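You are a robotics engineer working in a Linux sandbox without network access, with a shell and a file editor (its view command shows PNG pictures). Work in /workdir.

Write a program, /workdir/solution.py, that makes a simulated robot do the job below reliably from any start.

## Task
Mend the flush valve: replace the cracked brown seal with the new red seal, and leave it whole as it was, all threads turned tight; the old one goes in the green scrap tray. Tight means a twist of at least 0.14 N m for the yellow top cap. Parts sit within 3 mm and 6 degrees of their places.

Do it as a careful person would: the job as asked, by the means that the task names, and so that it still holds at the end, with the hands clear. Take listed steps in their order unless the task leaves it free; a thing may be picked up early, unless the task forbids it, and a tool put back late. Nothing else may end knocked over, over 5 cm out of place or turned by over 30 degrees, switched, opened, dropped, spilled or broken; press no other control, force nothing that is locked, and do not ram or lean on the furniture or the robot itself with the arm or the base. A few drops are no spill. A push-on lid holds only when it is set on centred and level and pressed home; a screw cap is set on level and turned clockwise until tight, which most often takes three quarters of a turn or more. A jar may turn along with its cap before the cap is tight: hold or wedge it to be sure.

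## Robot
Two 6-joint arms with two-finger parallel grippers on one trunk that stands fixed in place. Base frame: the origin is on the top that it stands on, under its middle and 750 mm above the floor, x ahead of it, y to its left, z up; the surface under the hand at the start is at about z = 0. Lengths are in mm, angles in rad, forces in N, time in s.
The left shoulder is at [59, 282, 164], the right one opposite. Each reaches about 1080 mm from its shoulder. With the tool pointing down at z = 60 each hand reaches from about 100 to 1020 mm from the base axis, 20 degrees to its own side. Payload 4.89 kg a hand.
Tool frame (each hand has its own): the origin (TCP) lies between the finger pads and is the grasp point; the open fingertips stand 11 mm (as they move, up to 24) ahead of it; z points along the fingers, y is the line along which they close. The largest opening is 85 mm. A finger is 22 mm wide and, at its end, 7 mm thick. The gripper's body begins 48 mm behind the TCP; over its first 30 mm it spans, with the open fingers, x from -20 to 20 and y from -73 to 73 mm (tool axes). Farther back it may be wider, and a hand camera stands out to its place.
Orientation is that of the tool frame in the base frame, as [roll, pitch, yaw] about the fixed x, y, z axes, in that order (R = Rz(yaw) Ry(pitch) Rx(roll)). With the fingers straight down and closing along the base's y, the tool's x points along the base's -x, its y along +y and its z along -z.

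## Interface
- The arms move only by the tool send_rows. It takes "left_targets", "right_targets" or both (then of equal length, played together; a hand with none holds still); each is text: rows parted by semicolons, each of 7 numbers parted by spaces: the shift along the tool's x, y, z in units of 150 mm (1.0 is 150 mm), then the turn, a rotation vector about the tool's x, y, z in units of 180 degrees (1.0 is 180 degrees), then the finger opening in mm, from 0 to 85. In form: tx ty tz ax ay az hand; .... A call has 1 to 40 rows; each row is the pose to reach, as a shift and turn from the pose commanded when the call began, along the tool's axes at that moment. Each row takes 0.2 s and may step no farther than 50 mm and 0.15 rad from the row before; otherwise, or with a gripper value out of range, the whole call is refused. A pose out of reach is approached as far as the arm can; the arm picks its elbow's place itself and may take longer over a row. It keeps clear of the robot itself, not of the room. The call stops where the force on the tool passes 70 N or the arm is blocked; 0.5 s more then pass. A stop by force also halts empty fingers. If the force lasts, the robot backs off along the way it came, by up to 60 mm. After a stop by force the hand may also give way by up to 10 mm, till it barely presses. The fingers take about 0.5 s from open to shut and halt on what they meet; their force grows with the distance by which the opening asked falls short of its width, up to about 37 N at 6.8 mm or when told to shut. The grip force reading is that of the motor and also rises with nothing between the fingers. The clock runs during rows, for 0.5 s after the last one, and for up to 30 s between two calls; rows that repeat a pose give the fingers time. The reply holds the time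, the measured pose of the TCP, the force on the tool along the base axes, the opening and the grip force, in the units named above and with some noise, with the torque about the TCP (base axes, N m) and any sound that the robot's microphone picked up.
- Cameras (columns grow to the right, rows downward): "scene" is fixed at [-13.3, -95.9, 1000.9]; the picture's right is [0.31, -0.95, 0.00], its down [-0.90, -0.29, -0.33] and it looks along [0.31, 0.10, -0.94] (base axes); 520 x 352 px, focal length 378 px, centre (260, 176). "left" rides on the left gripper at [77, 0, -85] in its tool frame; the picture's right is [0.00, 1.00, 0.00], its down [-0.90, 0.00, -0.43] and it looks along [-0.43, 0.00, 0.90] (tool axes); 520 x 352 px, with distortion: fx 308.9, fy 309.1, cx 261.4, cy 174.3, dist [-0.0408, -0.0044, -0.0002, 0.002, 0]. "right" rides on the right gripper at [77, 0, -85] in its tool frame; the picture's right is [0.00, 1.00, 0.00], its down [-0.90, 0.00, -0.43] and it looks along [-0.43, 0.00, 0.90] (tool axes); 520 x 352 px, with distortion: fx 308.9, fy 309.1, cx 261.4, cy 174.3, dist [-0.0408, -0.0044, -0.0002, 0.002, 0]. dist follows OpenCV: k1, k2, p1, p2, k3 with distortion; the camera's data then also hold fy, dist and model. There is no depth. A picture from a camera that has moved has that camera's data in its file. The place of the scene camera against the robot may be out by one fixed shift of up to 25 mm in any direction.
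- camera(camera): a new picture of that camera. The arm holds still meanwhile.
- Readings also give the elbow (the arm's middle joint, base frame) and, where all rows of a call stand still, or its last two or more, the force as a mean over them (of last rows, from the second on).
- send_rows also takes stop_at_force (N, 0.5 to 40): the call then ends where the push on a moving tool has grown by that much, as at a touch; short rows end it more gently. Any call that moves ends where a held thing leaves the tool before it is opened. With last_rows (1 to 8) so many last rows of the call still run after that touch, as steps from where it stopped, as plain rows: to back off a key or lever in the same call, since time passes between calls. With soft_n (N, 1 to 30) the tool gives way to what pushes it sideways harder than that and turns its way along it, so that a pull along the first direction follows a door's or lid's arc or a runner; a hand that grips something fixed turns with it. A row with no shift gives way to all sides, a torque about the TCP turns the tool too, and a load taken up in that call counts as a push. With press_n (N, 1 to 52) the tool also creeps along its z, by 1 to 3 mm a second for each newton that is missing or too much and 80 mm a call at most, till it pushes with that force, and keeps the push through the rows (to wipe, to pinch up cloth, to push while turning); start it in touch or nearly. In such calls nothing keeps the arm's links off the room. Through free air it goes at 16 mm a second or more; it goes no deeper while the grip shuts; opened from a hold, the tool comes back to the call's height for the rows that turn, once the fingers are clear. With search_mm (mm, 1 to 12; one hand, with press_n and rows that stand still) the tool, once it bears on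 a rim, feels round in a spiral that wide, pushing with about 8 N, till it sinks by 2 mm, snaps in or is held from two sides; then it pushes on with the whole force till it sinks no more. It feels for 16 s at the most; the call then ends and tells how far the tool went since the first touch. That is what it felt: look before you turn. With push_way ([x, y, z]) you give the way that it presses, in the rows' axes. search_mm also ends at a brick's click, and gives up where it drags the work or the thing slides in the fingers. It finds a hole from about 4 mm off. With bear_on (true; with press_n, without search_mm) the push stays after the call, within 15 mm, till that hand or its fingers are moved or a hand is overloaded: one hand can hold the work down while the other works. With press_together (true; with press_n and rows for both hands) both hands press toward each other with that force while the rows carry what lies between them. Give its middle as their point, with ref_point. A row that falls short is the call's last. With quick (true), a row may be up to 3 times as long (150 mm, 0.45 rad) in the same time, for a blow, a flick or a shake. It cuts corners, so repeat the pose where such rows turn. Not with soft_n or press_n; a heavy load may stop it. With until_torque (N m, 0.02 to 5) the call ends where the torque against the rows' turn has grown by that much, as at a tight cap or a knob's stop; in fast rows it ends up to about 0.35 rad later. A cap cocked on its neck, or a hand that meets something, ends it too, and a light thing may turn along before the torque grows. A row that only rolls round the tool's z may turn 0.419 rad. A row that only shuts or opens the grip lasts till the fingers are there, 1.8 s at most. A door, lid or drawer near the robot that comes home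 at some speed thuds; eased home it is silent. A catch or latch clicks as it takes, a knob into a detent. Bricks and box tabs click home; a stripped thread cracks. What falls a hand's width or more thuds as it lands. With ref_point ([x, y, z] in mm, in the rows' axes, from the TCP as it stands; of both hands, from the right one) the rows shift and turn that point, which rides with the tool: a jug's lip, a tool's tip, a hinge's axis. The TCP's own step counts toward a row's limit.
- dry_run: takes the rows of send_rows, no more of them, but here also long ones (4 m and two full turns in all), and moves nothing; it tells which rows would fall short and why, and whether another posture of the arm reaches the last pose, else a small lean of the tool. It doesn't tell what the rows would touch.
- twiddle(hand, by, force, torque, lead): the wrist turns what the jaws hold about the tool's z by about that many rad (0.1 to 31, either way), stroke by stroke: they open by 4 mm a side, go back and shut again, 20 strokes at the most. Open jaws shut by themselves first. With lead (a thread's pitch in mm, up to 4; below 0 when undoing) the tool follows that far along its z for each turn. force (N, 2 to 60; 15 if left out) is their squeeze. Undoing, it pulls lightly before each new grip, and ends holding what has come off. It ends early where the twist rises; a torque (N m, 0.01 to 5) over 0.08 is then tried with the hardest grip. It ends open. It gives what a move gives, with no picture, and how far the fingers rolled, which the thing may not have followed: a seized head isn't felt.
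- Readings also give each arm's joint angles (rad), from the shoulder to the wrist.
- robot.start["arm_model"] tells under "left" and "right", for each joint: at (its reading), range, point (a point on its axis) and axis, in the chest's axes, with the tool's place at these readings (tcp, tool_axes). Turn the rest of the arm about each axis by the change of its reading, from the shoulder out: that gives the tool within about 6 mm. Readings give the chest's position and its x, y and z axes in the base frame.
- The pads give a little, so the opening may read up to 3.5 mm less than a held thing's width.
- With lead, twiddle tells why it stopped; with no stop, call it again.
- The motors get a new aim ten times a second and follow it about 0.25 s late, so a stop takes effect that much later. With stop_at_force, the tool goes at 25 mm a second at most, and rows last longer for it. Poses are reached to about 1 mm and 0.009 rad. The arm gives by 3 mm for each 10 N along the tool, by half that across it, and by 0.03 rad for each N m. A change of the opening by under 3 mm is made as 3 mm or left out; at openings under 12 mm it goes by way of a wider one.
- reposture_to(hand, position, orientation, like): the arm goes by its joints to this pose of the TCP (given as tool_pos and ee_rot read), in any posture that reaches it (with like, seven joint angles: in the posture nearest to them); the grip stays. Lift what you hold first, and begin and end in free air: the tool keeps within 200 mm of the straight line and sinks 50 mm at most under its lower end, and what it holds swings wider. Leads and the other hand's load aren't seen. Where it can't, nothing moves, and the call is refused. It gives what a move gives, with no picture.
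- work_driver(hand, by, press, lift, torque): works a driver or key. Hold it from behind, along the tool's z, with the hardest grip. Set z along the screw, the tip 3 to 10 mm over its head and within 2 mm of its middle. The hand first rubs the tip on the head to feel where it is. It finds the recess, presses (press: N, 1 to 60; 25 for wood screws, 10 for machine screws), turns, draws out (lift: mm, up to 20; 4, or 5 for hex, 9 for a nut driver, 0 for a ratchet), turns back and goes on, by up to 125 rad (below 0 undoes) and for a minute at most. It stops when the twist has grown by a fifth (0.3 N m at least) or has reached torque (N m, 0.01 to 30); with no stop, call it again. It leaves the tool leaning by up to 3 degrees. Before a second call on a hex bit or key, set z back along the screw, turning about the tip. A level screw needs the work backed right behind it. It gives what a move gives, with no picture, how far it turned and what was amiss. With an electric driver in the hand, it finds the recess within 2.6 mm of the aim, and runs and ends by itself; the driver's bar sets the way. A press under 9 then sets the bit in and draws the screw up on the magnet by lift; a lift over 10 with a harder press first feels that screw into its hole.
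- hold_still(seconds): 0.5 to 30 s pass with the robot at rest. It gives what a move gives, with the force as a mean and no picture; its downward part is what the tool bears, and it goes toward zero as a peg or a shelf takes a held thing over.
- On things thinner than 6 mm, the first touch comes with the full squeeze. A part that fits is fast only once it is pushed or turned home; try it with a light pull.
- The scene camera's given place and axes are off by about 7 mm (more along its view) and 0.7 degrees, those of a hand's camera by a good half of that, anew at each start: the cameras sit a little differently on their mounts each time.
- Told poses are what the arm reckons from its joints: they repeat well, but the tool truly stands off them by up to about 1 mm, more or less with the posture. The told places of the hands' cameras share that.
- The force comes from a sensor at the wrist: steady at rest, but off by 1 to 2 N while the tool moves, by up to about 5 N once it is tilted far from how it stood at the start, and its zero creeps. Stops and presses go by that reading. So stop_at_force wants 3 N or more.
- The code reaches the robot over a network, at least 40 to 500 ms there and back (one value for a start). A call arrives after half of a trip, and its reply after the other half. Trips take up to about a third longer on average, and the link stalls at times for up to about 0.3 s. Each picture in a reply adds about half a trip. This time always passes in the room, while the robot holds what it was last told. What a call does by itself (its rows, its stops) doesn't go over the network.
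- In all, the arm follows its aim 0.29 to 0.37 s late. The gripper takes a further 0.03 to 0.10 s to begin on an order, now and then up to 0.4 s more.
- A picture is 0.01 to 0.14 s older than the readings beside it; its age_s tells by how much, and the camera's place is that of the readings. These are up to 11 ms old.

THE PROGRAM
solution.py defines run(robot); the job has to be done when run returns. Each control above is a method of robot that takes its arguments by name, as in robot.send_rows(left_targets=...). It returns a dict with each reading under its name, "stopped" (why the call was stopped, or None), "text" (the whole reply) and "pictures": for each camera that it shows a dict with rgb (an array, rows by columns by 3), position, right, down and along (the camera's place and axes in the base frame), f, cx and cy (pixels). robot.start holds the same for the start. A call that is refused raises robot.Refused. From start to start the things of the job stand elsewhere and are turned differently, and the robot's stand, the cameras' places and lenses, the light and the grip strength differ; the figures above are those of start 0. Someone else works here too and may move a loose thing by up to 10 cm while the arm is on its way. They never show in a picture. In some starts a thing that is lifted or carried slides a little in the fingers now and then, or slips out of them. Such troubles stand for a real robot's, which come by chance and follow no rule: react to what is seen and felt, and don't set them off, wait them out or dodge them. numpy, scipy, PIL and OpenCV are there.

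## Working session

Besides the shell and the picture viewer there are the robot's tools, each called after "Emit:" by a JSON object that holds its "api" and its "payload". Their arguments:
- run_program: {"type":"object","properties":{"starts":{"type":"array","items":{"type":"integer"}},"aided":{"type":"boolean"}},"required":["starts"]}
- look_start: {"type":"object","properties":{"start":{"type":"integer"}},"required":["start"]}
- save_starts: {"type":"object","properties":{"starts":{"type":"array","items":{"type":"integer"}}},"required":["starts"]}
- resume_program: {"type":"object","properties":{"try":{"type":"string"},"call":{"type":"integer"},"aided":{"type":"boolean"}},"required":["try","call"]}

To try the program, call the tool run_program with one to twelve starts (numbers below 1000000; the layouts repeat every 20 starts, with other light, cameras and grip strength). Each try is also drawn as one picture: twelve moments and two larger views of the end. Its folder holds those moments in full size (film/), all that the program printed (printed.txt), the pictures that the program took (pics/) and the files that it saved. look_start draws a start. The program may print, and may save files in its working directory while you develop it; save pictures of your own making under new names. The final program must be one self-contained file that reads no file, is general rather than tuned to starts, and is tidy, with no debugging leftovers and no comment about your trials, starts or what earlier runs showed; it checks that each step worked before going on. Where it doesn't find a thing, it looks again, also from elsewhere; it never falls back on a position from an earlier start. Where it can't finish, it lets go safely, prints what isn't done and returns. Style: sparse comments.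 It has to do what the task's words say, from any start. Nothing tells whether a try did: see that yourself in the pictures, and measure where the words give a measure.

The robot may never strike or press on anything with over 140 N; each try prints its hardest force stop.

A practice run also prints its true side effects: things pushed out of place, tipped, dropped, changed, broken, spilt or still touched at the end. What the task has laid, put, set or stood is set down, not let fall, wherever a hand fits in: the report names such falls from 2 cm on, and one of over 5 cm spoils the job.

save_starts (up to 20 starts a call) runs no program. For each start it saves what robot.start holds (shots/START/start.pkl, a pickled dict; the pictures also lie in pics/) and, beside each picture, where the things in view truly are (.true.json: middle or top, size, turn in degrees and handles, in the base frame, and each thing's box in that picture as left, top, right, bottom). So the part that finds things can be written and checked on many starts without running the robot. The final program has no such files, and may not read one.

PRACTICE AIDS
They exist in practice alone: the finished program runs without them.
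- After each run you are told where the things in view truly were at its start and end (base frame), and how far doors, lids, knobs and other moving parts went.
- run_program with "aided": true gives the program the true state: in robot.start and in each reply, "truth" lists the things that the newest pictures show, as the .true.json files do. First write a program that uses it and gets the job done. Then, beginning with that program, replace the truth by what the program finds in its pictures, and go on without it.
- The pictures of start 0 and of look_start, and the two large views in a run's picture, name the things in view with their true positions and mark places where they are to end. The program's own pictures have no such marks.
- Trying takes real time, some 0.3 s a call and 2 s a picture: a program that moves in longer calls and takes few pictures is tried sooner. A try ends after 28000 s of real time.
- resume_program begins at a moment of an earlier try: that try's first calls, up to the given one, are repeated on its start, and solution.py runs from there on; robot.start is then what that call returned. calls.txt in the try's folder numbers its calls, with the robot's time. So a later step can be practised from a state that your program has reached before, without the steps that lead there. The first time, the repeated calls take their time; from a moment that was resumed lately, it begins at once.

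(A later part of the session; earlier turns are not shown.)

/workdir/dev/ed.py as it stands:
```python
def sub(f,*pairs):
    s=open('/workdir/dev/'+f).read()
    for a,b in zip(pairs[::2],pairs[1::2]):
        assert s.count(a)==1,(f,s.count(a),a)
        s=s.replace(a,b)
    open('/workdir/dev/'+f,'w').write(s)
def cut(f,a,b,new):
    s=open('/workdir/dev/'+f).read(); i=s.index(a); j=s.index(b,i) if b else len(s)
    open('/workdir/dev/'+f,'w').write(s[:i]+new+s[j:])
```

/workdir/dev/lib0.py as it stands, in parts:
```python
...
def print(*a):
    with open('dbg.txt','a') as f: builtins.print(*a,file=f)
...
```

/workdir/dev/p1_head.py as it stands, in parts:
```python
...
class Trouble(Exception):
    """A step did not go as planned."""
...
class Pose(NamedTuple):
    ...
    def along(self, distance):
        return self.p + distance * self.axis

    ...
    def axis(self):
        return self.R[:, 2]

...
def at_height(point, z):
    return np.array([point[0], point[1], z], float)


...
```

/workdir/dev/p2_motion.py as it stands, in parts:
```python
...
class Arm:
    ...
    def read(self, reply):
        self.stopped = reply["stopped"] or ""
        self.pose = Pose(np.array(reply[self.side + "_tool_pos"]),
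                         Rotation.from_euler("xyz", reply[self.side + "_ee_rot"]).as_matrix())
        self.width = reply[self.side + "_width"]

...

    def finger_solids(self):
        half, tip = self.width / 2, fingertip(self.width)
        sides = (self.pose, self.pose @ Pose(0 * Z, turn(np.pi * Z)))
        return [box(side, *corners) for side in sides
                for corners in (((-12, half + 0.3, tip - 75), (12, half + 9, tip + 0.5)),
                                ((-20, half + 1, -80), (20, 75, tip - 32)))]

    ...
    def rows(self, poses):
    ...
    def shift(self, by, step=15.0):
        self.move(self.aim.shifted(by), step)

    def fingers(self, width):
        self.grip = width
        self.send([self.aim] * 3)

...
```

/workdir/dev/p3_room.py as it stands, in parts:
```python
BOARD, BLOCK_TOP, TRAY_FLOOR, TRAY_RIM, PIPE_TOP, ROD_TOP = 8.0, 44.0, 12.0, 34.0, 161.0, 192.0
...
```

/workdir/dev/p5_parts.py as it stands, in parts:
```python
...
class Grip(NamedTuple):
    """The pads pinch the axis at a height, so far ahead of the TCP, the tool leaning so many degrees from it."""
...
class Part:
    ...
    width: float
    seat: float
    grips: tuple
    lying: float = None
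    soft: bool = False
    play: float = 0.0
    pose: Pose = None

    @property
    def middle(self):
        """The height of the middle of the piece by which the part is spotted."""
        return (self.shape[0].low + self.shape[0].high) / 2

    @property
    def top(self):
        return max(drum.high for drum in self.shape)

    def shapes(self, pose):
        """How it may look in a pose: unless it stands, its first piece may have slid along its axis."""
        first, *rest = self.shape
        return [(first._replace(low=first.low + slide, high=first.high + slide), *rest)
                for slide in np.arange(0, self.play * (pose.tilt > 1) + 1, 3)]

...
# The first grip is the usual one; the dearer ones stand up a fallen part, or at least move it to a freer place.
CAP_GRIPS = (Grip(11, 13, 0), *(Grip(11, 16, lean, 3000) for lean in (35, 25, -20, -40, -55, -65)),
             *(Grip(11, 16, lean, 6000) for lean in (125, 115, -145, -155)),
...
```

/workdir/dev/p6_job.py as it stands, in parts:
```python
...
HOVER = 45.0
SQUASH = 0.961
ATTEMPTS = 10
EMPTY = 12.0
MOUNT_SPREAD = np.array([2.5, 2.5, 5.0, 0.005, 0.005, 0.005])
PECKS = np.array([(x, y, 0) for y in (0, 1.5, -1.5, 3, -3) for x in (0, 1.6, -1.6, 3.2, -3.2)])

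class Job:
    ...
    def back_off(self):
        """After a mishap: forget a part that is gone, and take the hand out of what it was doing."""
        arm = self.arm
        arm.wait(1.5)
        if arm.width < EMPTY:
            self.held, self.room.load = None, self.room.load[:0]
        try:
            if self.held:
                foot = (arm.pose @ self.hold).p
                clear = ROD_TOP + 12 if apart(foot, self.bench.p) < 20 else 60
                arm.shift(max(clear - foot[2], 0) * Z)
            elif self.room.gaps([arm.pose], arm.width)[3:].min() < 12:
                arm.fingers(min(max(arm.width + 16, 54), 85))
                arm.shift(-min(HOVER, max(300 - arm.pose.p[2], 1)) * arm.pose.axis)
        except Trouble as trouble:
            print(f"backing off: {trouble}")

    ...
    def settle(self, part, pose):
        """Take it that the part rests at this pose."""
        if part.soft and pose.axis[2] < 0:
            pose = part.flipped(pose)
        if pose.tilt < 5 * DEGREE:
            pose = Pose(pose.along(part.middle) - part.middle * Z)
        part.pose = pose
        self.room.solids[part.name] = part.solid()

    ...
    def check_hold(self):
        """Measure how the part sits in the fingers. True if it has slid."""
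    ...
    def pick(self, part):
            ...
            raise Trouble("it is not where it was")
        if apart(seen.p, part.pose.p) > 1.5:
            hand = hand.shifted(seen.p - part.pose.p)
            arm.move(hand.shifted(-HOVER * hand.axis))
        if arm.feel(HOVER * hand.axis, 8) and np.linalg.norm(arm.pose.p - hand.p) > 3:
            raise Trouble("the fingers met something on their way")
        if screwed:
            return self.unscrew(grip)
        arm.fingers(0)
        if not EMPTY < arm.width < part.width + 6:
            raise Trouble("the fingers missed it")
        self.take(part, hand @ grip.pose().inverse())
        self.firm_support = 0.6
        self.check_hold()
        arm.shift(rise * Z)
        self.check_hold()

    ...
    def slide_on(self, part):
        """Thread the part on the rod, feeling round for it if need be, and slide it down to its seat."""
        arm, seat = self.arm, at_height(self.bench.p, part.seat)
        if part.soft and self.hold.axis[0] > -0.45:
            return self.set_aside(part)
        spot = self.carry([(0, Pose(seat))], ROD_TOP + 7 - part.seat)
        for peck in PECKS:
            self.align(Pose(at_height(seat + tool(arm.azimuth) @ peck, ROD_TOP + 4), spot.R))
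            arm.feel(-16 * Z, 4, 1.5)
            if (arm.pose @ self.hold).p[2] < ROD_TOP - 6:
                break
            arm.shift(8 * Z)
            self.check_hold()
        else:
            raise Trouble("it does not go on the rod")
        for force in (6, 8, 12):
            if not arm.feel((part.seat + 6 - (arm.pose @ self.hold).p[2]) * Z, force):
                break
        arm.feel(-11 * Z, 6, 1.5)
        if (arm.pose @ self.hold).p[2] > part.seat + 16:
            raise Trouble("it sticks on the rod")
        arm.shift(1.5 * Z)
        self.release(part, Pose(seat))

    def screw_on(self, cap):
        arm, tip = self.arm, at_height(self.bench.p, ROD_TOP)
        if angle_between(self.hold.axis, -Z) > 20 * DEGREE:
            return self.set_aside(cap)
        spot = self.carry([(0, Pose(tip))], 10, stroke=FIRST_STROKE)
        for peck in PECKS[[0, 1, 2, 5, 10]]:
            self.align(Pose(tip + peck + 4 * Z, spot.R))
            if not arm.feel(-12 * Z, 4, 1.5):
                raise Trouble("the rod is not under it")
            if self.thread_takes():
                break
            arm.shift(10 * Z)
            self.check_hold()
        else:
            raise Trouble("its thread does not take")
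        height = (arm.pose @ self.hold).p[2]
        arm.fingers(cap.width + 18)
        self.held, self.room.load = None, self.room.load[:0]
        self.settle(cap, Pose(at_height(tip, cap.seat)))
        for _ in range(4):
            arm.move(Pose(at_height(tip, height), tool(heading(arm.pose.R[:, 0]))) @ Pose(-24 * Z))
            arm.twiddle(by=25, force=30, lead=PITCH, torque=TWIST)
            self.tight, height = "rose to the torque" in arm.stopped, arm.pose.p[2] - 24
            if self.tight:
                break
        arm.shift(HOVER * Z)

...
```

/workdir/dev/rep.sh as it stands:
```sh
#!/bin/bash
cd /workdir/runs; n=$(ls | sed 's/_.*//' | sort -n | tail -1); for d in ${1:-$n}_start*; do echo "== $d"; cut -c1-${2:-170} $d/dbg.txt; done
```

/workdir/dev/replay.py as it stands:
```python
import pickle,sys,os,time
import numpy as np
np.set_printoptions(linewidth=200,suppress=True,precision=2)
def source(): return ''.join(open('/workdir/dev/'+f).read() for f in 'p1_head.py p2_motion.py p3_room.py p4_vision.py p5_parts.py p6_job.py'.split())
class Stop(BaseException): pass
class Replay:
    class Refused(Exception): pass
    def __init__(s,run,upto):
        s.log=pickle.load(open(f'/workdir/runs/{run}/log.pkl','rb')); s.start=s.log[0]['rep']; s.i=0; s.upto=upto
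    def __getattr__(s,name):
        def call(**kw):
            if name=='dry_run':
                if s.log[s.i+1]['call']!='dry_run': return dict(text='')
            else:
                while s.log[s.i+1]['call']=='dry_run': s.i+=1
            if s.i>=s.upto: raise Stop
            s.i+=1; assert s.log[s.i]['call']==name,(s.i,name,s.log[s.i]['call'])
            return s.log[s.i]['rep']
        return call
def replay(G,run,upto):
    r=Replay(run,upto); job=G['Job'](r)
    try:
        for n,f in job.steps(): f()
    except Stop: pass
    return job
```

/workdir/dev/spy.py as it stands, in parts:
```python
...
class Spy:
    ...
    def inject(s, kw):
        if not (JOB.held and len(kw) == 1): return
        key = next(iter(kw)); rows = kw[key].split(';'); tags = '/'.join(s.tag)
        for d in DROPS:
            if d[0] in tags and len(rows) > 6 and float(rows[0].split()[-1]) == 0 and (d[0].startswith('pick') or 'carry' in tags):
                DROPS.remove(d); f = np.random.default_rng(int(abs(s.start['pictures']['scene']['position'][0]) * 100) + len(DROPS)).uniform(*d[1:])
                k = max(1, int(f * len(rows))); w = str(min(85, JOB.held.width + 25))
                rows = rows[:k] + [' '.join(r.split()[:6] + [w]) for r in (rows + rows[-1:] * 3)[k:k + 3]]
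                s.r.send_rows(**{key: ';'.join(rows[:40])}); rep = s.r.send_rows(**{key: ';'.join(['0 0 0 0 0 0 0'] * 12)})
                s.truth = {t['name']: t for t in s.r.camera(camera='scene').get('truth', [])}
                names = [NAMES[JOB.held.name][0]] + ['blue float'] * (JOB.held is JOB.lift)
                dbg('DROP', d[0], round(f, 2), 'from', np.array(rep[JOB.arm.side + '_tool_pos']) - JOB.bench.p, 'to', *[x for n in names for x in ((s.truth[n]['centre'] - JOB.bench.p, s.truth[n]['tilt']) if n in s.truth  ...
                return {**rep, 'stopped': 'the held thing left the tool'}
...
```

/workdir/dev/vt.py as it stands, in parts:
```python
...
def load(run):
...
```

```bash
cd /workdir/dev; ./rep.sh "" 175 | grep -v "hold s" | cut -c1-175
```

```text
== 019_start57
55@184 DROP set_aside.yel 0.06 from [47.1,26.2,234.8] to [-0.8,0.9,199.0] 0
70@208 free False [-0.3,-0.1,0.0,3.1,3.2,3.4] 0.83/6
140@366 seek lift tube err [1.5,-0.4,0.1] tilt 0 3 0.59/2
146@380 hold pick.lif lif SLID err [0.5,-0.4,0.4] tilt 3 3 in [-0.4,0.7,15.8] -13 w 21.6 az 120 0.69/1
150@385 STOP send_rows stopped in row 10 (left hand): the force on the tool passed its limit at 71 N (the reading [364.2, -11.7, 178.9]
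150@385 TROUBLE set_aside.lif/carry the arm was stopped on its way [364.2,-11.7,178.9]
154@391 STOP send_rows stopped in row 7 (left hand): the force on the tool passed its limit at 74 N (the readings [365.1, -11.8, 178.7]
154@391 TROUBLE set_aside.lif/carry the arm was stopped on its way [365.1,-11.8,178.7]
158@398 STOP send_rows stopped in row 7 (left hand): the force on the tool passed its limit at 74 N (the readings [365.4, -11.7, 178.5]
158@398 TROUBLE set_aside.lif/carry the arm was stopped on its way [365.4,-11.7,178.5]
162@404 STOP send_rows stopped in row 7 (left hand): the force on the tool passed its limit at 73 N (the readings [365.3, -11.6, 178.2]
162@404 TROUBLE set_aside.lif/carry the arm was stopped on its way [365.3,-11.6,178.2]
166@410 STOP send_rows stopped in row 7 (left hand): the force on the tool passed its limit at 74 N (the readings [366.2, -11.5, 178.0]
166@410 GAVE UP
== 019_start59
48@108 free False [4.3,4.4,4.5] 0.96/3
61@216 DROP set_aside.yel 0.05 from [47.5,26.4,234.8] to [-1.0,0.9,199.0] 0
76@243 free False [0.1,0.1,0.2,4.2,4.3,4.3] 0.92/6
156@424 hold pick.red red SLID err [0.5,0.1,-0.2] tilt 4 4 in [-1.4,0.4,14.7] -29 w 53.6 az 29 0.91/1
159@426 DROP slide_on.red 0.15 from [-22.0,-187.4,185.3] to [-29.2,-191.2,25.0] 0
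177@463 seek red seal err [0.4,0.2,1.4] tilt 0 0 1.00/2
211@536 DROP slide_on.lif 0.2 from [90.6,-45.5,224.5] to [112.6,-59.4,58.0] 0 [112.6,-59.4,71.0] 0
228@565 seek lift tube err [-0.2,0.4,-0.1] tilt 0 0 0.89/2
261@627 DROP screw_on.yel 0.12 from [107.2,55.8,118.0] to [113.4,59.2,19.0] 0
278@658 seek yellow cap err [-0.3,0.6,-0.7] tilt 0 0 0.96/2
307@792 END cpu 47 dry 0
== 019_start81
55@178 DROP set_aside.yel 0.04 from [48.4,26.8,232.5] to [-0.3,1.3,199.0] 0
70@201 free False [0.2,0.3,0.4,4.6,4.7,4.8] 0.80/6
126@323 hold pick.bro bro SLID err [0.1,-0.8,0.1] tilt 5 4 in [-0.4,-0.5,14.7] -39 w 52.1 az 135 0.79/1
152@364 DROP slide_on.red 0.21 from [-21.6,-189.2,184.2] to [-29.1,-190.0,25.0] 0
169@396 seek red seal err [-0.4,-0.7,0.4] tilt 0 0 1.00/2
280@533 TROUBLE slide_on.red it does not go on the rod [204.3,48.6,213.0]
327@607 DROP slide_on.lif 0.2 from [92.9,-44.6,225.5] to [113.0,-59.5,58.0] 0 [112.0,-59.5,71.0] 0
344@633 seek lift tube err [-1.0,-0.6,-0.0] tilt 0 0 0.97/2
377@689 DROP screw_on.yel 0.09 from [102.1,55.1,87.8] to [111.4,59.9,19.0] 0
394@715 seek yellow cap err [-1.0,-0.4,-0.8] tilt 0 0 0.97/2
423@840 END cpu 65 dry 0
== 019_start82
55@182 DROP set_aside.yel 0.05 from [48.4,26.8,232.8] to [-0.9,0.8,199.0] 0
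70@205 free False [0.3,0.4,0.5,4.1,4.3,4.4] 0.86/6
73@256 STOP twiddle it turns too hard, or the strokes slip, at about 0.62 N m [255.3, 194.9, 215.8]
82@327 hold unscrew yel SLID err [-2.0,-0.6,1.5] tilt 2 0 in [1.7,0.0,18.0] -3 w 36.0 az 202 0.88/64
155@459 DROP slide_on.red 0.19 from [-22.0,-188.1,186.0] to [-28.9,-190.0,25.0] 0
172@487 seek red seal err [0.2,-0.5,-0.1] tilt 0 0 0.99/2
205@543 DROP slide_on.lif 0.17 from [81.4,-39.6,224.9] to [102.1,-52.4,58.0] 0 [102.1,-52.4,71.0] 0
222@569 seek lift tube err [-0.0,-0.1,-0.6] tilt 0 0 0.98/2
255@626 DROP screw_on.yel 0.03 from [110.1,57.1,73.1] to [113.1,58.5,19.0] 0
272@652 seek yellow cap err [-0.6,0.1,-1.5] tilt 0 0 0.99/2
277@662 STOP send_rows stopped in row 1 (left hand): the force on the tool passed its limit at 70 N (the readings [366.6, 254.0, 30.8]
301@776 END cpu 62 dry 1
== 019_start87
55@184 DROP set_aside.yel 0.03 from [48.8,27.3,234.4] to [-0.3,1.4,199.0] 0
70@207 free False [0.7,0.8,0.9,3.9,4.1,4.1] 0.88/6
73@261 STOP twiddle it turns too hard, or the strokes slip, at about 0.70 N m [303.7, 95.2, 215.2]
75@302 STOP twiddle it turns too hard, or the strokes slip, at about 0.68 N m [305.5, 93.4, 217.3]
84@373 hold unscrew yel SLID err [-1.6,-1.1,1.4] tilt 2 1 in [2.3,0.0,19.0] -2 w 36.0 az 198 0.93/64
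156@491 DROP slide_on.red 0.06 from [-19.9,-188.2,138.0] to [-26.0,-188.4,25.0] 0
173@518 seek red seal err [-1.2,-1.1,0.1] tilt 0 0 0.98/2
179@531 hold pick.red red SLID err [0.5,-1.1,0.3] tilt 5 5 in [-1.7,-0.2,12.9] -36 w 54.0 az 150 0.57/1
206@575 DROP slide_on.lif 0.04 from [110.4,-56.3,184.7] to [111.6,-57.9,58.0] 0 [112.6,-57.9,71.0] 0
223@601 seek lift tube err [-0.3,-0.6,-0.3] tilt 0 0 0.87/2
257@659 DROP screw_on.yel 0.2 from [97.9,52.0,131.7] to [105.0,55.8,19.0] 0
274@686 seek yellow cap err [-1.3,-1.3,-1.9] tilt 0 0 0.94/2
277@692 spot yellow cap err [-1.7,-1.6,-2.2] tilt 0 0 0.84/2
286@712 hold carry yel SLID err [-0.2,-1.4,0.6] tilt 4 3 in [1.5,0.3,10.7] -2 w 35.2 az -45 0.76/1
306@817 END cpu 55 dry 0
== 019_start96
55@182 DROP set_aside.yel 0.06 from [47.3,26.3,229.8] to [-1.6,0.5,199.0] 0
70@208 free False [-0.3,-0.2,-0.1,3.9,4.0,4.1] 0.96/6
130@348 hold carry bro  err [-2.7,-0.3,-1.1] tilt 0 0 in [-1.1,-0.3,14.3] -35 w 52.1 az 15 0.75/1
150@381 hold pick.red red SLID err [0.4,-0.3,-0.7] tilt 4 3 in [0.6,0.3,14.5] -29 w 52.4 az 19 0.93/64
152@388 TROUBLE slide_on.red/carry there is no clear way for the arm [132.0,-142.9,68.0]
175@427 DROP slide_on.red 0.08 from [115.1,66.3,104.6] to [112.3,59.7,33.0] 0
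192@455 seek red seal err [0.6,0.5,-0.6] tilt 0 0 0.94/2
233@525 DROP slide_on.lif 0.03 from [111.8,-57.6,185.2] to [109.8,-60.9,58.0] 0 [109.8,-60.9,71.0] 0
250@553 seek lift tube err [1.1,0.2,-0.9] tilt 0 0 0.97/2
283@611 DROP screw_on.yel 0.04 from [107.4,59.3,74.1] to [112.1,59.4,19.0] 0
300@640 seek yellow cap err [-0.1,0.2,-1.7] tilt 0 0 0.96/2
329@767 END cpu 52 dry 0
```

```bash
cd /workdir/dev; cat > lg.py <<'E'
import pickle,sys,numpy as np
run,lo,hi=sys.argv[1],int(sys.argv[2]),int(sys.argv[3]); names=sys.argv[4:]
log=pickle.load(open(f'../runs/{run}/log.pkl','rb'))
f=lambda v:str(np.round(v,2).tolist()).replace(' ','')
for i in range(lo,min(hi,len(log))):
    l=log[i]; r=l['rep']
    if l['call']=='dry_run': continue
    if l['call']=='camera':
        print(i,'cam',l['tag'][-20:],*[(n,f(t['centre']),t['tilt']) for t in r.get('truth',[]) for n in names if n in t['name']])
    else: print(i,l['call'][:4],l['tag'][-20:],l.get('kw',{}).get('stop_at_force',''),f(r['left_tool_pos']),'F',f(r['left_contact_force']),'T',f(r['left_ft_torque']),r['left_width'],(r.get('stopped') or '')[:70][-40:])
E
python3 lg.py 019_start57 92 150 tube body | cut -c1-170; grep "hold s" ../runs/019_start81/dbg.txt | sed -n '1,3p;26,28p' | cut -c1-150
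```

```text
92 cam locate.yel ('tube', '[255.0,45.0,128.0]', 0) ('body', '[255.0,26.0,103.0]', 0)
94 send locate.lif  [253.5,45.2,200.4] F [0.3,0.1,0.7] T [-0.03,0.07,0.0] 53.6 
95 cam locate.lif ('tube', '[255.0,45.0,128.0]', 0) ('body', '[255.0,26.0,103.0]', 0)
97 send pick.lif  [257.1,32.0,228.3] F [0.5,0.2,0.0] T [-0.03,0.11,0.0] 40.3 
98 cam pick.lif ('tube', '[255.0,45.0,128.0]', 0) ('body', '[255.0,26.0,103.0]', 0)
99 send pick.lif 8 [254.9,41.2,184.4] F [-0.2,0.3,0.7] T [-0.05,0.02,-0.01] 40.3 
100 send pick.lif  [255.0,41.2,184.6] F [-0.4,0.4,0.9] T [-0.05,-0.02,-0.02] 21.2 
101 cam pick.lif/check_hold ('tube', '[254.0,45.0,128.0]', 0) ('body', '[255.0,26.0,103.0]', 0)
102 send pick.lif  [254.7,41.1,307.8] F [-0.2,-0.1,-2.1] T [0.03,0.03,-0.03] 9.2 
103 hold back_off  [254.5,41.1,307.9] F [-0.1,-0.1,-2.2] T [0.03,0.04,-0.03] 9.2 
105 send locate.lif  [254.5,46.0,270.5] F [0.2,0.2,-1.6] T [0.01,0.08,0.0] 9.2 
106 cam locate.lif ('tube', '[258.0,41.0,187.0]', 4) ('body', '[264.0,22.0,163.0]', 4)
108 send locate.lif/seek.lif  [303.0,17.2,258.6] F [0.4,0.5,-2.0] T [-0.1,0.14,0.0] 9.2 
109 send locate.lif/seek.lif  [306.5,15.5,257.7] F [-0.2,0.8,-2.1] T [-0.1,0.05,-0.01] 9.2 
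110 cam locate.lif/seek.lif ('tube', '[311.0,13.0,174.0]', 4) ('body', '[326.0,0.0,150.0]', 4)
112 send locate.lif/seek.lif  [255.1,105.6,258.5] F [0.3,0.0,-2.1] T [-0.06,0.07,-0.01] 9.2 
113 cam locate.lif/seek.lif ('tube', '[255.0,111.0,174.0]', 4) ('body', '[259.0,131.0,151.0]', 4)
115 send locate.lif/seek.lif  [214.6,45.5,258.1] F [0.5,0.5,-2.3] T [-0.12,0.12,-0.01] 9.2 
116 cam locate.lif/seek.lif ('tube', '[214.0,50.0,174.0]', 3) ('body', '[219.0,69.0,150.0]', 3)
118 send locate.lif/seek.lif  [214.5,45.6,258.1] F [0.6,0.3,-2.2] T [-0.06,0.07,0.0] 9.2 
119 cam locate.lif/seek.lif ('tube', '[211.0,46.0,174.0]', 2) ('body', '[192.0,51.0,150.0]', 2)
121 send locate.lif/seek.lif  [364.2,45.5,257.8] F [-0.3,0.4,-2.4] T [-0.1,-0.06,-0.01] 9.2 
122 cam locate.lif/seek.lif ('tube', '[362.0,46.0,174.0]', 1) ('body', '[343.0,50.0,149.0]', 1)
124 send locate.lif/seek.lif  [374.5,47.1,267.3] F [0.0,0.2,-0.1] T [-0.05,0.02,-0.01] 0.0 the held thing left the tool; the comman
125 hold back_off  [374.4,47.1,267.2] F [0.0,0.3,-0.2] T [-0.06,0.03,0.0] 0.0 
127 send locate.lif  [254.8,46.0,270.9] F [0.5,0.2,0.0] T [-0.03,0.12,-0.01] 0.0 
128 cam locate.lif ('body', '[367.0,50.0,99.0]', 3)
130 send locate.lif/seek.lif  [202.6,75.3,258.3] F [0.5,0.3,0.1] T [-0.05,0.11,-0.02] 0.0 
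131 cam locate.lif/seek.lif ('tube', '[386.0,46.0,123.0]', 3) ('body', '[367.0,50.0,99.0]', 3)
133 send locate.lif/seek.lif  [306.6,75.7,258.3] F [0.1,0.9,0.4] T [-0.16,0.05,-0.02] 0.0 
134 cam locate.lif/seek.lif ('tube', '[386.0,46.0,123.0]', 3) ('body', '[367.0,50.0,99.0]', 3)
136 send locate.lif/seek.lif  [387.6,45.5,265.0] F [0.3,0.1,-0.1] T [-0.02,0.08,-0.02] 0.0 
137 cam locate.lif/seek.lif ('tube', '[386.0,46.0,123.0]', 3) ('body', '[367.0,50.0,99.0]', 3)
139 send locate.lif/seek.lif  [387.5,45.5,264.8] F [-0.4,0.3,0.2] T [-0.06,-0.02,-0.01] 0.0 
140 cam locate.lif/seek.lif ('tube', '[386.0,46.0,123.0]', 3) ('body', '[367.0,50.0,99.0]', 3)
142 send pick.lif  [381.6,56.3,225.0] F [0.3,0.2,1.3] T [-0.02,0.09,-0.01] 40.0 
143 cam pick.lif ('tube', '[386.0,46.0,123.0]', 3) ('body', '[367.0,50.0,99.0]', 3)
144 send pick.lif 8 [385.9,48.2,181.4] F [0.6,0.2,1.1] T [-0.01,0.12,-0.01] 40.0 
145 send pick.lif  [386.1,48.3,181.7] F [1.8,-0.1,1.7] T [-0.03,0.09,0.0] 21.6 
146 cam pick.lif/check_hold ('tube', '[386.0,46.0,123.0]', 3) ('body', '[367.0,49.0,99.0]', 3)
147 send pick.lif  [385.9,48.5,211.2] F [1.9,-0.4,-0.1] T [0.03,0.13,-0.02] 21.6 
148 cam pick.lif/check_hold ('tube', '[386.0,46.0,152.0]', 3) ('body', '[366.0,50.0,100.0]', 3)
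184@428 hold slide_on.red red  err [-1.4,-0.6,0.1] tilt 0 0 in [-0.1,-0.1,11.6] -32 w 52.1 az 45 0.78/1
188@432 hold slide_on.red red  err [-1.4,-0.3,0.3] tilt 0 0 in [0.2,-0.2,11.3] -32 w 52.1 az 45 0.76/1
192@437 hold slide_on.red red  err [-0.4,-0.5,0.0] tilt 0 0 in [0.3,-0.1,11.3] -32 w 52.1 az 45 0.85/1
```

```bash
cd /workdir/dev; python3 lg.py 019_start81 176 206 "red seal" body | cut -c1-170; python3 lg.py 019_start81 300 320 "red seal" body | cut -c1-170;  python3 lg.py 019_start96 146 156 "red seal" body | cut -c1-170
```

```text
176 send pick.red  [181.8,-143.8,65.3] F [0.3,-2.0,-1.3] T [0.25,0.12,-0.16] 52.1 
177 cam pick.red/check_hold ('red seal', '[175.0,-146.0,55.0]', 2) ('body', '[205.0,26.0,103.0]', 0)
179 send slide_on.red/carry  [209.7,51.2,211.9] F [-0.2,-1.7,-1.0] T [0.2,0.0,-0.03] 52.1 
180 cam carry/check_hold ('red seal', '[206.0,48.0,202.0]', 3) ('body', '[205.0,26.0,103.0]', 0)
181 send slide_on.red  [209.5,49.5,209.7] F [-0.4,-1.3,0.3] T [0.22,-0.07,-0.02] 52.1 
182 send slide_on.red 4 [209.5,49.4,204.0] F [0.2,-1.4,1.3] T [0.2,0.02,-0.03] 52.1 the force on the tool changed by as much
183 send slide_on.red  [209.4,49.5,211.8] F [0.1,-1.6,-1.6] T [0.15,0.1,-0.05] 52.1 
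184 cam de_on.red/check_hold ('red seal', '[206.0,46.0,202.0]', 0) ('body', '[205.0,26.0,103.0]', 0)
185 send slide_on.red  [210.6,50.4,208.4] F [-0.7,-1.5,-0.6] T [0.18,-0.06,0.0] 52.1 
186 send slide_on.red 4 [210.4,50.3,205.2] F [-0.5,-1.1,0.3] T [0.16,-0.05,-0.01] 52.1 the force on the tool changed by as much
187 send slide_on.red  [210.1,50.4,213.0] F [-0.2,-1.9,-0.2] T [0.24,-0.04,-0.05] 52.1 
188 cam de_on.red/check_hold ('red seal', '[207.0,47.0,203.0]', 0) ('body', '[205.0,26.0,103.0]', 0)
189 send slide_on.red  [207.3,47.3,208.9] F [0.3,-1.9,-0.7] T [0.23,0.06,-0.05] 52.1 
190 send slide_on.red 4 [207.3,47.4,203.8] F [0.0,-1.4,0.4] T [0.25,-0.07,-0.01] 52.1 the force on the tool changed by as much
191 send slide_on.red  [207.0,47.3,211.7] F [0.6,-0.9,-1.6] T [0.08,0.16,-0.02] 52.1 
192 cam de_on.red/check_hold ('red seal', '[203.0,44.0,202.0]', 0) ('body', '[205.0,26.0,103.0]', 0)
193 send slide_on.red  [211.1,50.9,209.5] F [0.0,-2.3,-0.1] T [0.29,-0.02,-0.07] 52.1 
194 send slide_on.red 4 [210.7,50.9,205.3] F [0.8,-1.5,0.3] T [0.21,0.05,-0.05] 52.1 the force on the tool changed by as much
195 send slide_on.red  [211.2,50.9,212.6] F [-0.4,-1.4,-1.0] T [0.18,-0.02,-0.02] 52.1 
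196 cam de_on.red/check_hold ('red seal', '[207.0,48.0,203.0]', 0) ('body', '[205.0,26.0,103.0]', 0)
197 send slide_on.red  [206.6,46.7,208.6] F [0.1,-1.1,0.1] T [0.18,-0.02,0.0] 52.1 
198 send slide_on.red 4 [207.0,46.7,204.5] F [0.8,-0.5,0.0] T [0.11,0.04,-0.02] 52.1 the force on the tool changed by as much
199 send slide_on.red  [206.9,46.8,212.4] F [0.4,-0.7,-0.4] T [0.1,0.05,-0.02] 52.1 
200 cam de_on.red/check_hold ('red seal', '[203.0,44.0,202.0]', 1) ('body', '[205.0,26.0,103.0]', 0)
201 send slide_on.red  [210.1,47.6,208.3] F [-0.7,-1.9,-0.7] T [0.23,-0.06,0.0] 52.1 
202 send slide_on.red 4 [210.0,47.9,204.4] F [-0.2,-1.2,0.2] T [0.19,0.04,-0.04] 52.1 the force on the tool changed by as much
203 send slide_on.red  [210.0,47.7,212.3] F [-0.4,-1.7,-1.1] T [0.19,-0.01,-0.02] 52.1 
204 cam de_on.red/check_hold ('red seal', '[206.0,45.0,202.0]', 0) ('body', '[205.0,26.0,103.0]', 0)
205 send slide_on.red  [210.8,48.9,209.2] F [0.1,-1.5,-0.5] T [0.19,0.03,-0.03] 52.1 
300 cam pick.red/check_hold ('red seal', '[314.0,105.0,33.0]', 3) ('body', '[205.0,26.0,103.0]', 0)
301 send pick.red  [316.0,112.6,73.3] F [-1.1,-0.7,-1.3] T [0.0,-0.1,0.12] 53.6 
302 cam pick.red/check_hold ('red seal', '[314.0,105.0,63.0]', 3) ('body', '[205.0,26.0,103.0]', 0)
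304 send slide_on.red/carry  [204.8,52.9,211.1] F [-0.6,-0.1,-0.5] T [0.0,-0.07,0.13] 53.6 
305 cam carry/check_hold ('red seal', '[204.0,45.0,201.0]', 0) ('body', '[205.0,26.0,103.0]', 0)
306 send slide_on.red  [206.4,53.7,208.7] F [-0.6,-0.1,0.1] T [0.04,-0.09,0.11] 53.6 
307 send slide_on.red 4 [206.5,53.5,192.2] F [-0.6,0.1,0.1] T [0.02,-0.09,0.13] 53.6 
308 send slide_on.red 6 [206.2,53.8,90.8] F [-1.0,0.0,-0.5] T [-0.03,-0.13,0.16] 53.6 
309 send slide_on.red 6 [206.2,53.8,84.8] F [0.3,-0.4,-0.5] T [-0.01,0.04,0.06] 53.6 the force on the tool changed by as much
310 send slide_on.red  [206.8,53.4,86.4] F [-0.5,-0.9,-1.4] T [0.02,-0.06,0.09] 53.6 
311 send slide_on.red  [206.8,53.4,86.4] F [-0.4,-1.1,-0.8] T [0.07,-0.04,0.08] 71.9 
312 send slide_on.red  [211.3,78.8,123.7] F [-0.2,0.2,-0.5] T [-0.06,-0.02,0.08] 71.9 
314 send locate.red  [205.1,45.2,165.0] F [0.4,-0.4,-0.8] T [0.06,0.07,0.0] 71.9 
315 cam locate.red ('red seal', '[205.0,46.0,75.0]', 0) ('body', '[205.0,27.0,103.0]', 0)
317 send locate.lif  [316.8,-14.0,201.5] F [-0.8,-0.6,0.9] T [0.1,-0.14,0.06] 71.9 
318 cam locate.lif ('red seal', '[205.0,46.0,75.0]', 0) ('body', '[205.0,27.0,103.0]', 0)
146 send pick.red  [150.7,-133.2,77.5] F [-1.3,1.5,0.1] T [-0.2,-0.16,0.18] 73.9 
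147 cam pick.red ('red seal', '[126.0,-145.0,25.0]', 0) ('body', '[156.0,26.0,103.0]', 0)
148 send pick.red 8 [131.9,-143.1,38.1] F [-1.3,0.9,-0.7] T [-0.14,-0.11,0.14] 73.9 
149 send pick.red  [132.0,-143.1,38.3] F [-1.3,1.0,-0.5] T [-0.13,-0.12,0.14] 52.4 
150 cam pick.red/check_hold ('red seal', '[126.0,-146.0,26.0]', 3) ('body', '[156.0,26.0,103.0]', 0)
151 send pick.red  [132.0,-142.9,68.0] F [-1.7,1.3,-1.1] T [-0.18,-0.16,0.16] 52.4 
152 cam pick.red/check_hold ('red seal', '[126.0,-146.0,55.0]', 3) ('body', '[156.0,26.0,103.0]', 0)
153 hold back_off  [132.0,-142.9,68.0] F [-1.6,1.4,-0.8] T [-0.19,-0.16,0.16] 52.4 
154 send back_off  [131.9,-142.9,76.4] F [-1.5,1.3,-0.5] T [-0.18,-0.15,0.13] 52.4 
```

```bash
cd /workdir/dev; cat > t7.py <<'E'
import pickle,sys,glob,os,numpy as np
np.set_printoptions(precision=1,suppress=True)
for p in sorted(glob.glob('../runs/01[3-9]*/log.pkl')):
    log=pickle.load(open(p,'rb')); run=p.split('/')[2]; pos=None; seq=[]; offs=[]; axis=[]; out=[]
    for i,l in enumerate(log):
        r=l['rep']
        if l['call']=='dry_run': continue
        T={t['name']:np.array(t['centre']) for t in r.get('truth',[])} if l['call']=='camera' else {}
        if 'left_tool_pos' in r: pos=np.array(r['left_tool_pos']); az=r['left_ee_rot'][2]
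        if 'check_hold' in l['tag'] and 'new red seal' in T and T['new red seal'][2]>190:
            offs.append(T['new red seal']-pos)
            if 'flush valve body' in T: axis.append(T['flush valve body'][:2]+(0,19))
        if l['tag'].endswith('slide_on.red') and l['kw'].get('stop_at_force')==4:
            seq.append((pos,bool(r['stopped']),az))
        if seq and ('set_aside' in l['tag'] or 'locate' in l['tag']):
            o=np.mean(offs[1:] or offs,0); a=np.mean(axis,0) if axis else None
            if a is not None:
                f=lambda q,az:(lambda d:f'{d[0]*np.cos(az)+d[1]*np.sin(az):.1f},{d[0]*np.sin(az)-d[1]*np.cos(az):.1f}')((q+o)[:2]-a)
                print(run,len(seq),' '.join(f(q,az)+('' if s else '*') for q,s,az in seq))
            seq=[];offs=[];axis=[]
E
python3 t7.py
```

```text
Traceback (most recent call last):
  File "/workdir/dev/t7.py", line 8, in <module>
    T={t['name']:np.array(t['centre']) for t in r.get('truth',[])} if l['call']=='camera' else {}
                          ~^^^^^^^^^^
KeyError: 'centre'
```

```bash
cd /workdir/dev; sed -i "s/for t in r.get('truth',\[\])}/for t in r.get('truth',[]) if 'centre' in t}/" t7.py; python3 t7.py
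```

```text
013_start20 3 0.0,0.1 2.2,0.1 -0.6,0.6*
013_start21 3 0.6,0.7 1.8,-0.1 -0.7,-0.1*
013_start23 3 0.7,0.3 2.9,-0.1 -1.5,0.1*
013_start23 1 0.9,-1.2*
013_start24 1 0.9,-0.5*
013_start25 1 0.1,-0.6*
013_start29 1 -0.4,-0.3*
013_start30 1 -0.4,0.4*
013_start31 13 1.4,-0.4 4.9,0.1 0.2,-0.4 3.4,0.6 1.8,-2.2 1.6,1.0 2.1,-2.0 4.1,0.1 3.9,1.0 3.0,2.9 0.7,2.4 -0.2,2.0 -1.2,-0.2*
013_start31 13 2.5,-0.3 3.6,0.4 0.7,-0.9 3.7,1.3 1.4,-0.9 2.3,1.4 3.1,-1.6 5.2,-0.3 5.1,2.3 4.6,3.3 2.1,3.9 0.4,1.4 0.1,0.2*
013_start32 1 0.5,-0.5*
013_start33 1 -0.8,-0.7*
013_start34 1 -1.9,-0.8*
013_start36 3 0.9,-0.4 2.5,-0.1 0.1,-1.1*
014_start40 1 -0.8,-0.4*
014_start41 1 -0.4,1.0*
014_start42 3 0.4,0.6 0.6,0.8 -1.9,0.3*
014_start47 1 -1.0,0.1*
015_start56 1 1.1,-0.1*
016_start50 3 2.3,-0.0 4.0,0.9 0.8,-0.2*
017_start64 1 0.9,0.3*
018_start22 1 -0.1,-1.1*
018_start26 1 -0.6,-0.3*
018_start27 3 1.2,0.9 2.6,1.5 -0.8,0.8*
018_start28 1 1.3,-1.0*
018_start35 3 1.8,-0.5 3.4,-0.9 0.5,-0.3*
018_start38 1 0.5,-0.5*
018_start39 1 -0.4,-1.2*
018_start39 1 -0.7,-1.0*
019_start59 1 1.2,0.2*
019_start81 25 1.5,-0.5 2.8,-0.4 -1.4,-0.7 3.5,-0.6 -2.1,-0.4 0.8,0.9 1.9,0.8 0.0,1.4 3.3,0.9 -2.4,1.2 1.0,-1.7 2.4,-2.1 -1.5,-1.7 4.0,-2.1 -2.4,-2.5 0.2,3.8 2.5,2.6 -0.8,2.5 3.3,2.2 -2.4,2.2 0.6,-3.2 2.0,-3.5 -1.0,-3.4 4.5,-3.4 -2.7,-3.9
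019_start81 1 0.8,0.5*
019_start82 1 -0.3,-0.9*
019_start87 1 -0.2,-0.6*
019_start96 3 1.3,-0.6 2.9,-0.8 0.1,-1.2*
```

```bash
cd /workdir/dev; python3 - <<'E'
from ed import *
sub('p2_motion.py',
'''    def finger_solids(self):''','''    @property
    def holding(self):
        return self.width > self.grip + 3

    def finger_solids(self):''')
sub('p5_parts.py',
'''    def shapes(self, pose):''','''    def pinch(self, grip):
        """The opening to ask for: it gives the full force, yet cannot catch the rod if the part slips out."""
        return (self.top if grip.roll else self.width) - (14 if self.soft else 8.5)

    def shapes(self, pose):''',
'CAP_GRIPS = (Grip(11, 13, 0), ','CAP_GRIPS = (Grip(12, 13, 0), ')
sub('p6_job.py',
'SQUASH = 0.961','SQUASH = 0.956',
'EMPTY = 12.0\n','',
'''PECKS = np.array([(x, y, 0) for y in (0, 1.5, -1.5, 3, -3) for x in (0, 1.6, -1.6, 3.2, -3.2)])''',
'''PECKS = 1.25 * np.array(sorted(product(range(-3, 4), range(-2, 3), [0]), key=lambda p: p[0] ** 2 + 2 * p[1] ** 2))''',
'''        if arm.width < EMPTY:
            self.held, self.room.load''','''        if not arm.holding:
            self.held, self.room.load''',
'''        if arm.width < EMPTY:
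            raise Slipped''','''        if not arm.holding:
            raise Slipped''',
'''        arm.fingers(0)
        if not EMPTY < arm.width < part.width + 6:
''','''        arm.fingers(part.pinch(grip))
        if not arm.holding or arm.width > part.width + 6:
''',
'''                arm.fingers(0)
            else:''','''                arm.fingers(cap.pinch(grip))
            else:''',
'''            if arm.width < EMPTY:
                raise Trouble("the fingers missed it")
            if arm.width < cap.width + 3:
                arm.grip = 0
''','''            if arm.width < cap.width - 5:
                raise Trouble("the fingers missed it")
            if arm.width < cap.width + 3:
                arm.grip = cap.pinch(grip)
''',
'''            pose = Pose(pose.along(part.middle) - part.middle * Z)
''','''            foot = pose.along(part.middle) - part.middle * Z
            pose = Pose(at_height(foot, max(foot[2], BOARD if foot[2] > BOARD / 2 else 0)))
''',
'''ROD_TOP + 7 - part.seat)
        for peck in PECKS:
''','''ROD_TOP + 7 - part.seat, 12 if part.soft else 0)
        for count, peck in enumerate(PECKS, 1):
''',
'''            arm.shift(8 * Z)
            self.check_hold()
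        else:
            raise Trouble("it does not go on the rod")''','''            arm.shift(8 * Z)
            if count % 9 == 0:
                self.check_hold()
        else:
            raise Trouble("it does not go on the rod")''',
'for peck in PECKS[[0, 1, 2, 5, 10]]:','for peck in PECKS[:5]:')
sub('spy.py',"float(rows[0].split()[-1]) == 0 and","JOB.arm.holding and",
"rep = s.r.send_rows(**{key: ';'.join(['0 0 0 0 0 0 0'] * 12)})","rep = s.r.send_rows(**{key: ';'.join([f'0 0 0 0 0 0 {JOB.arm.grip}'] * 12)})")
E
grep -n "EMPTY" p*.py; ./mk.sh spy.py; python3 -c "
exec(open('/workdir/dev/replay.py').read()); exec(source()); print(PECKS[:12,:2].tolist())"
```

```text
[[0.0, 0.0], [-1.25, 0.0], [1.25, 0.0], [0.0, -1.25], [0.0, 1.25], [-1.25, -1.25], [-1.25, 1.25], [1.25, -1.25], [1.25, 1.25], [-2.5, 0.0], [2.5, 0.0], [-2.5, -1.25]]
```

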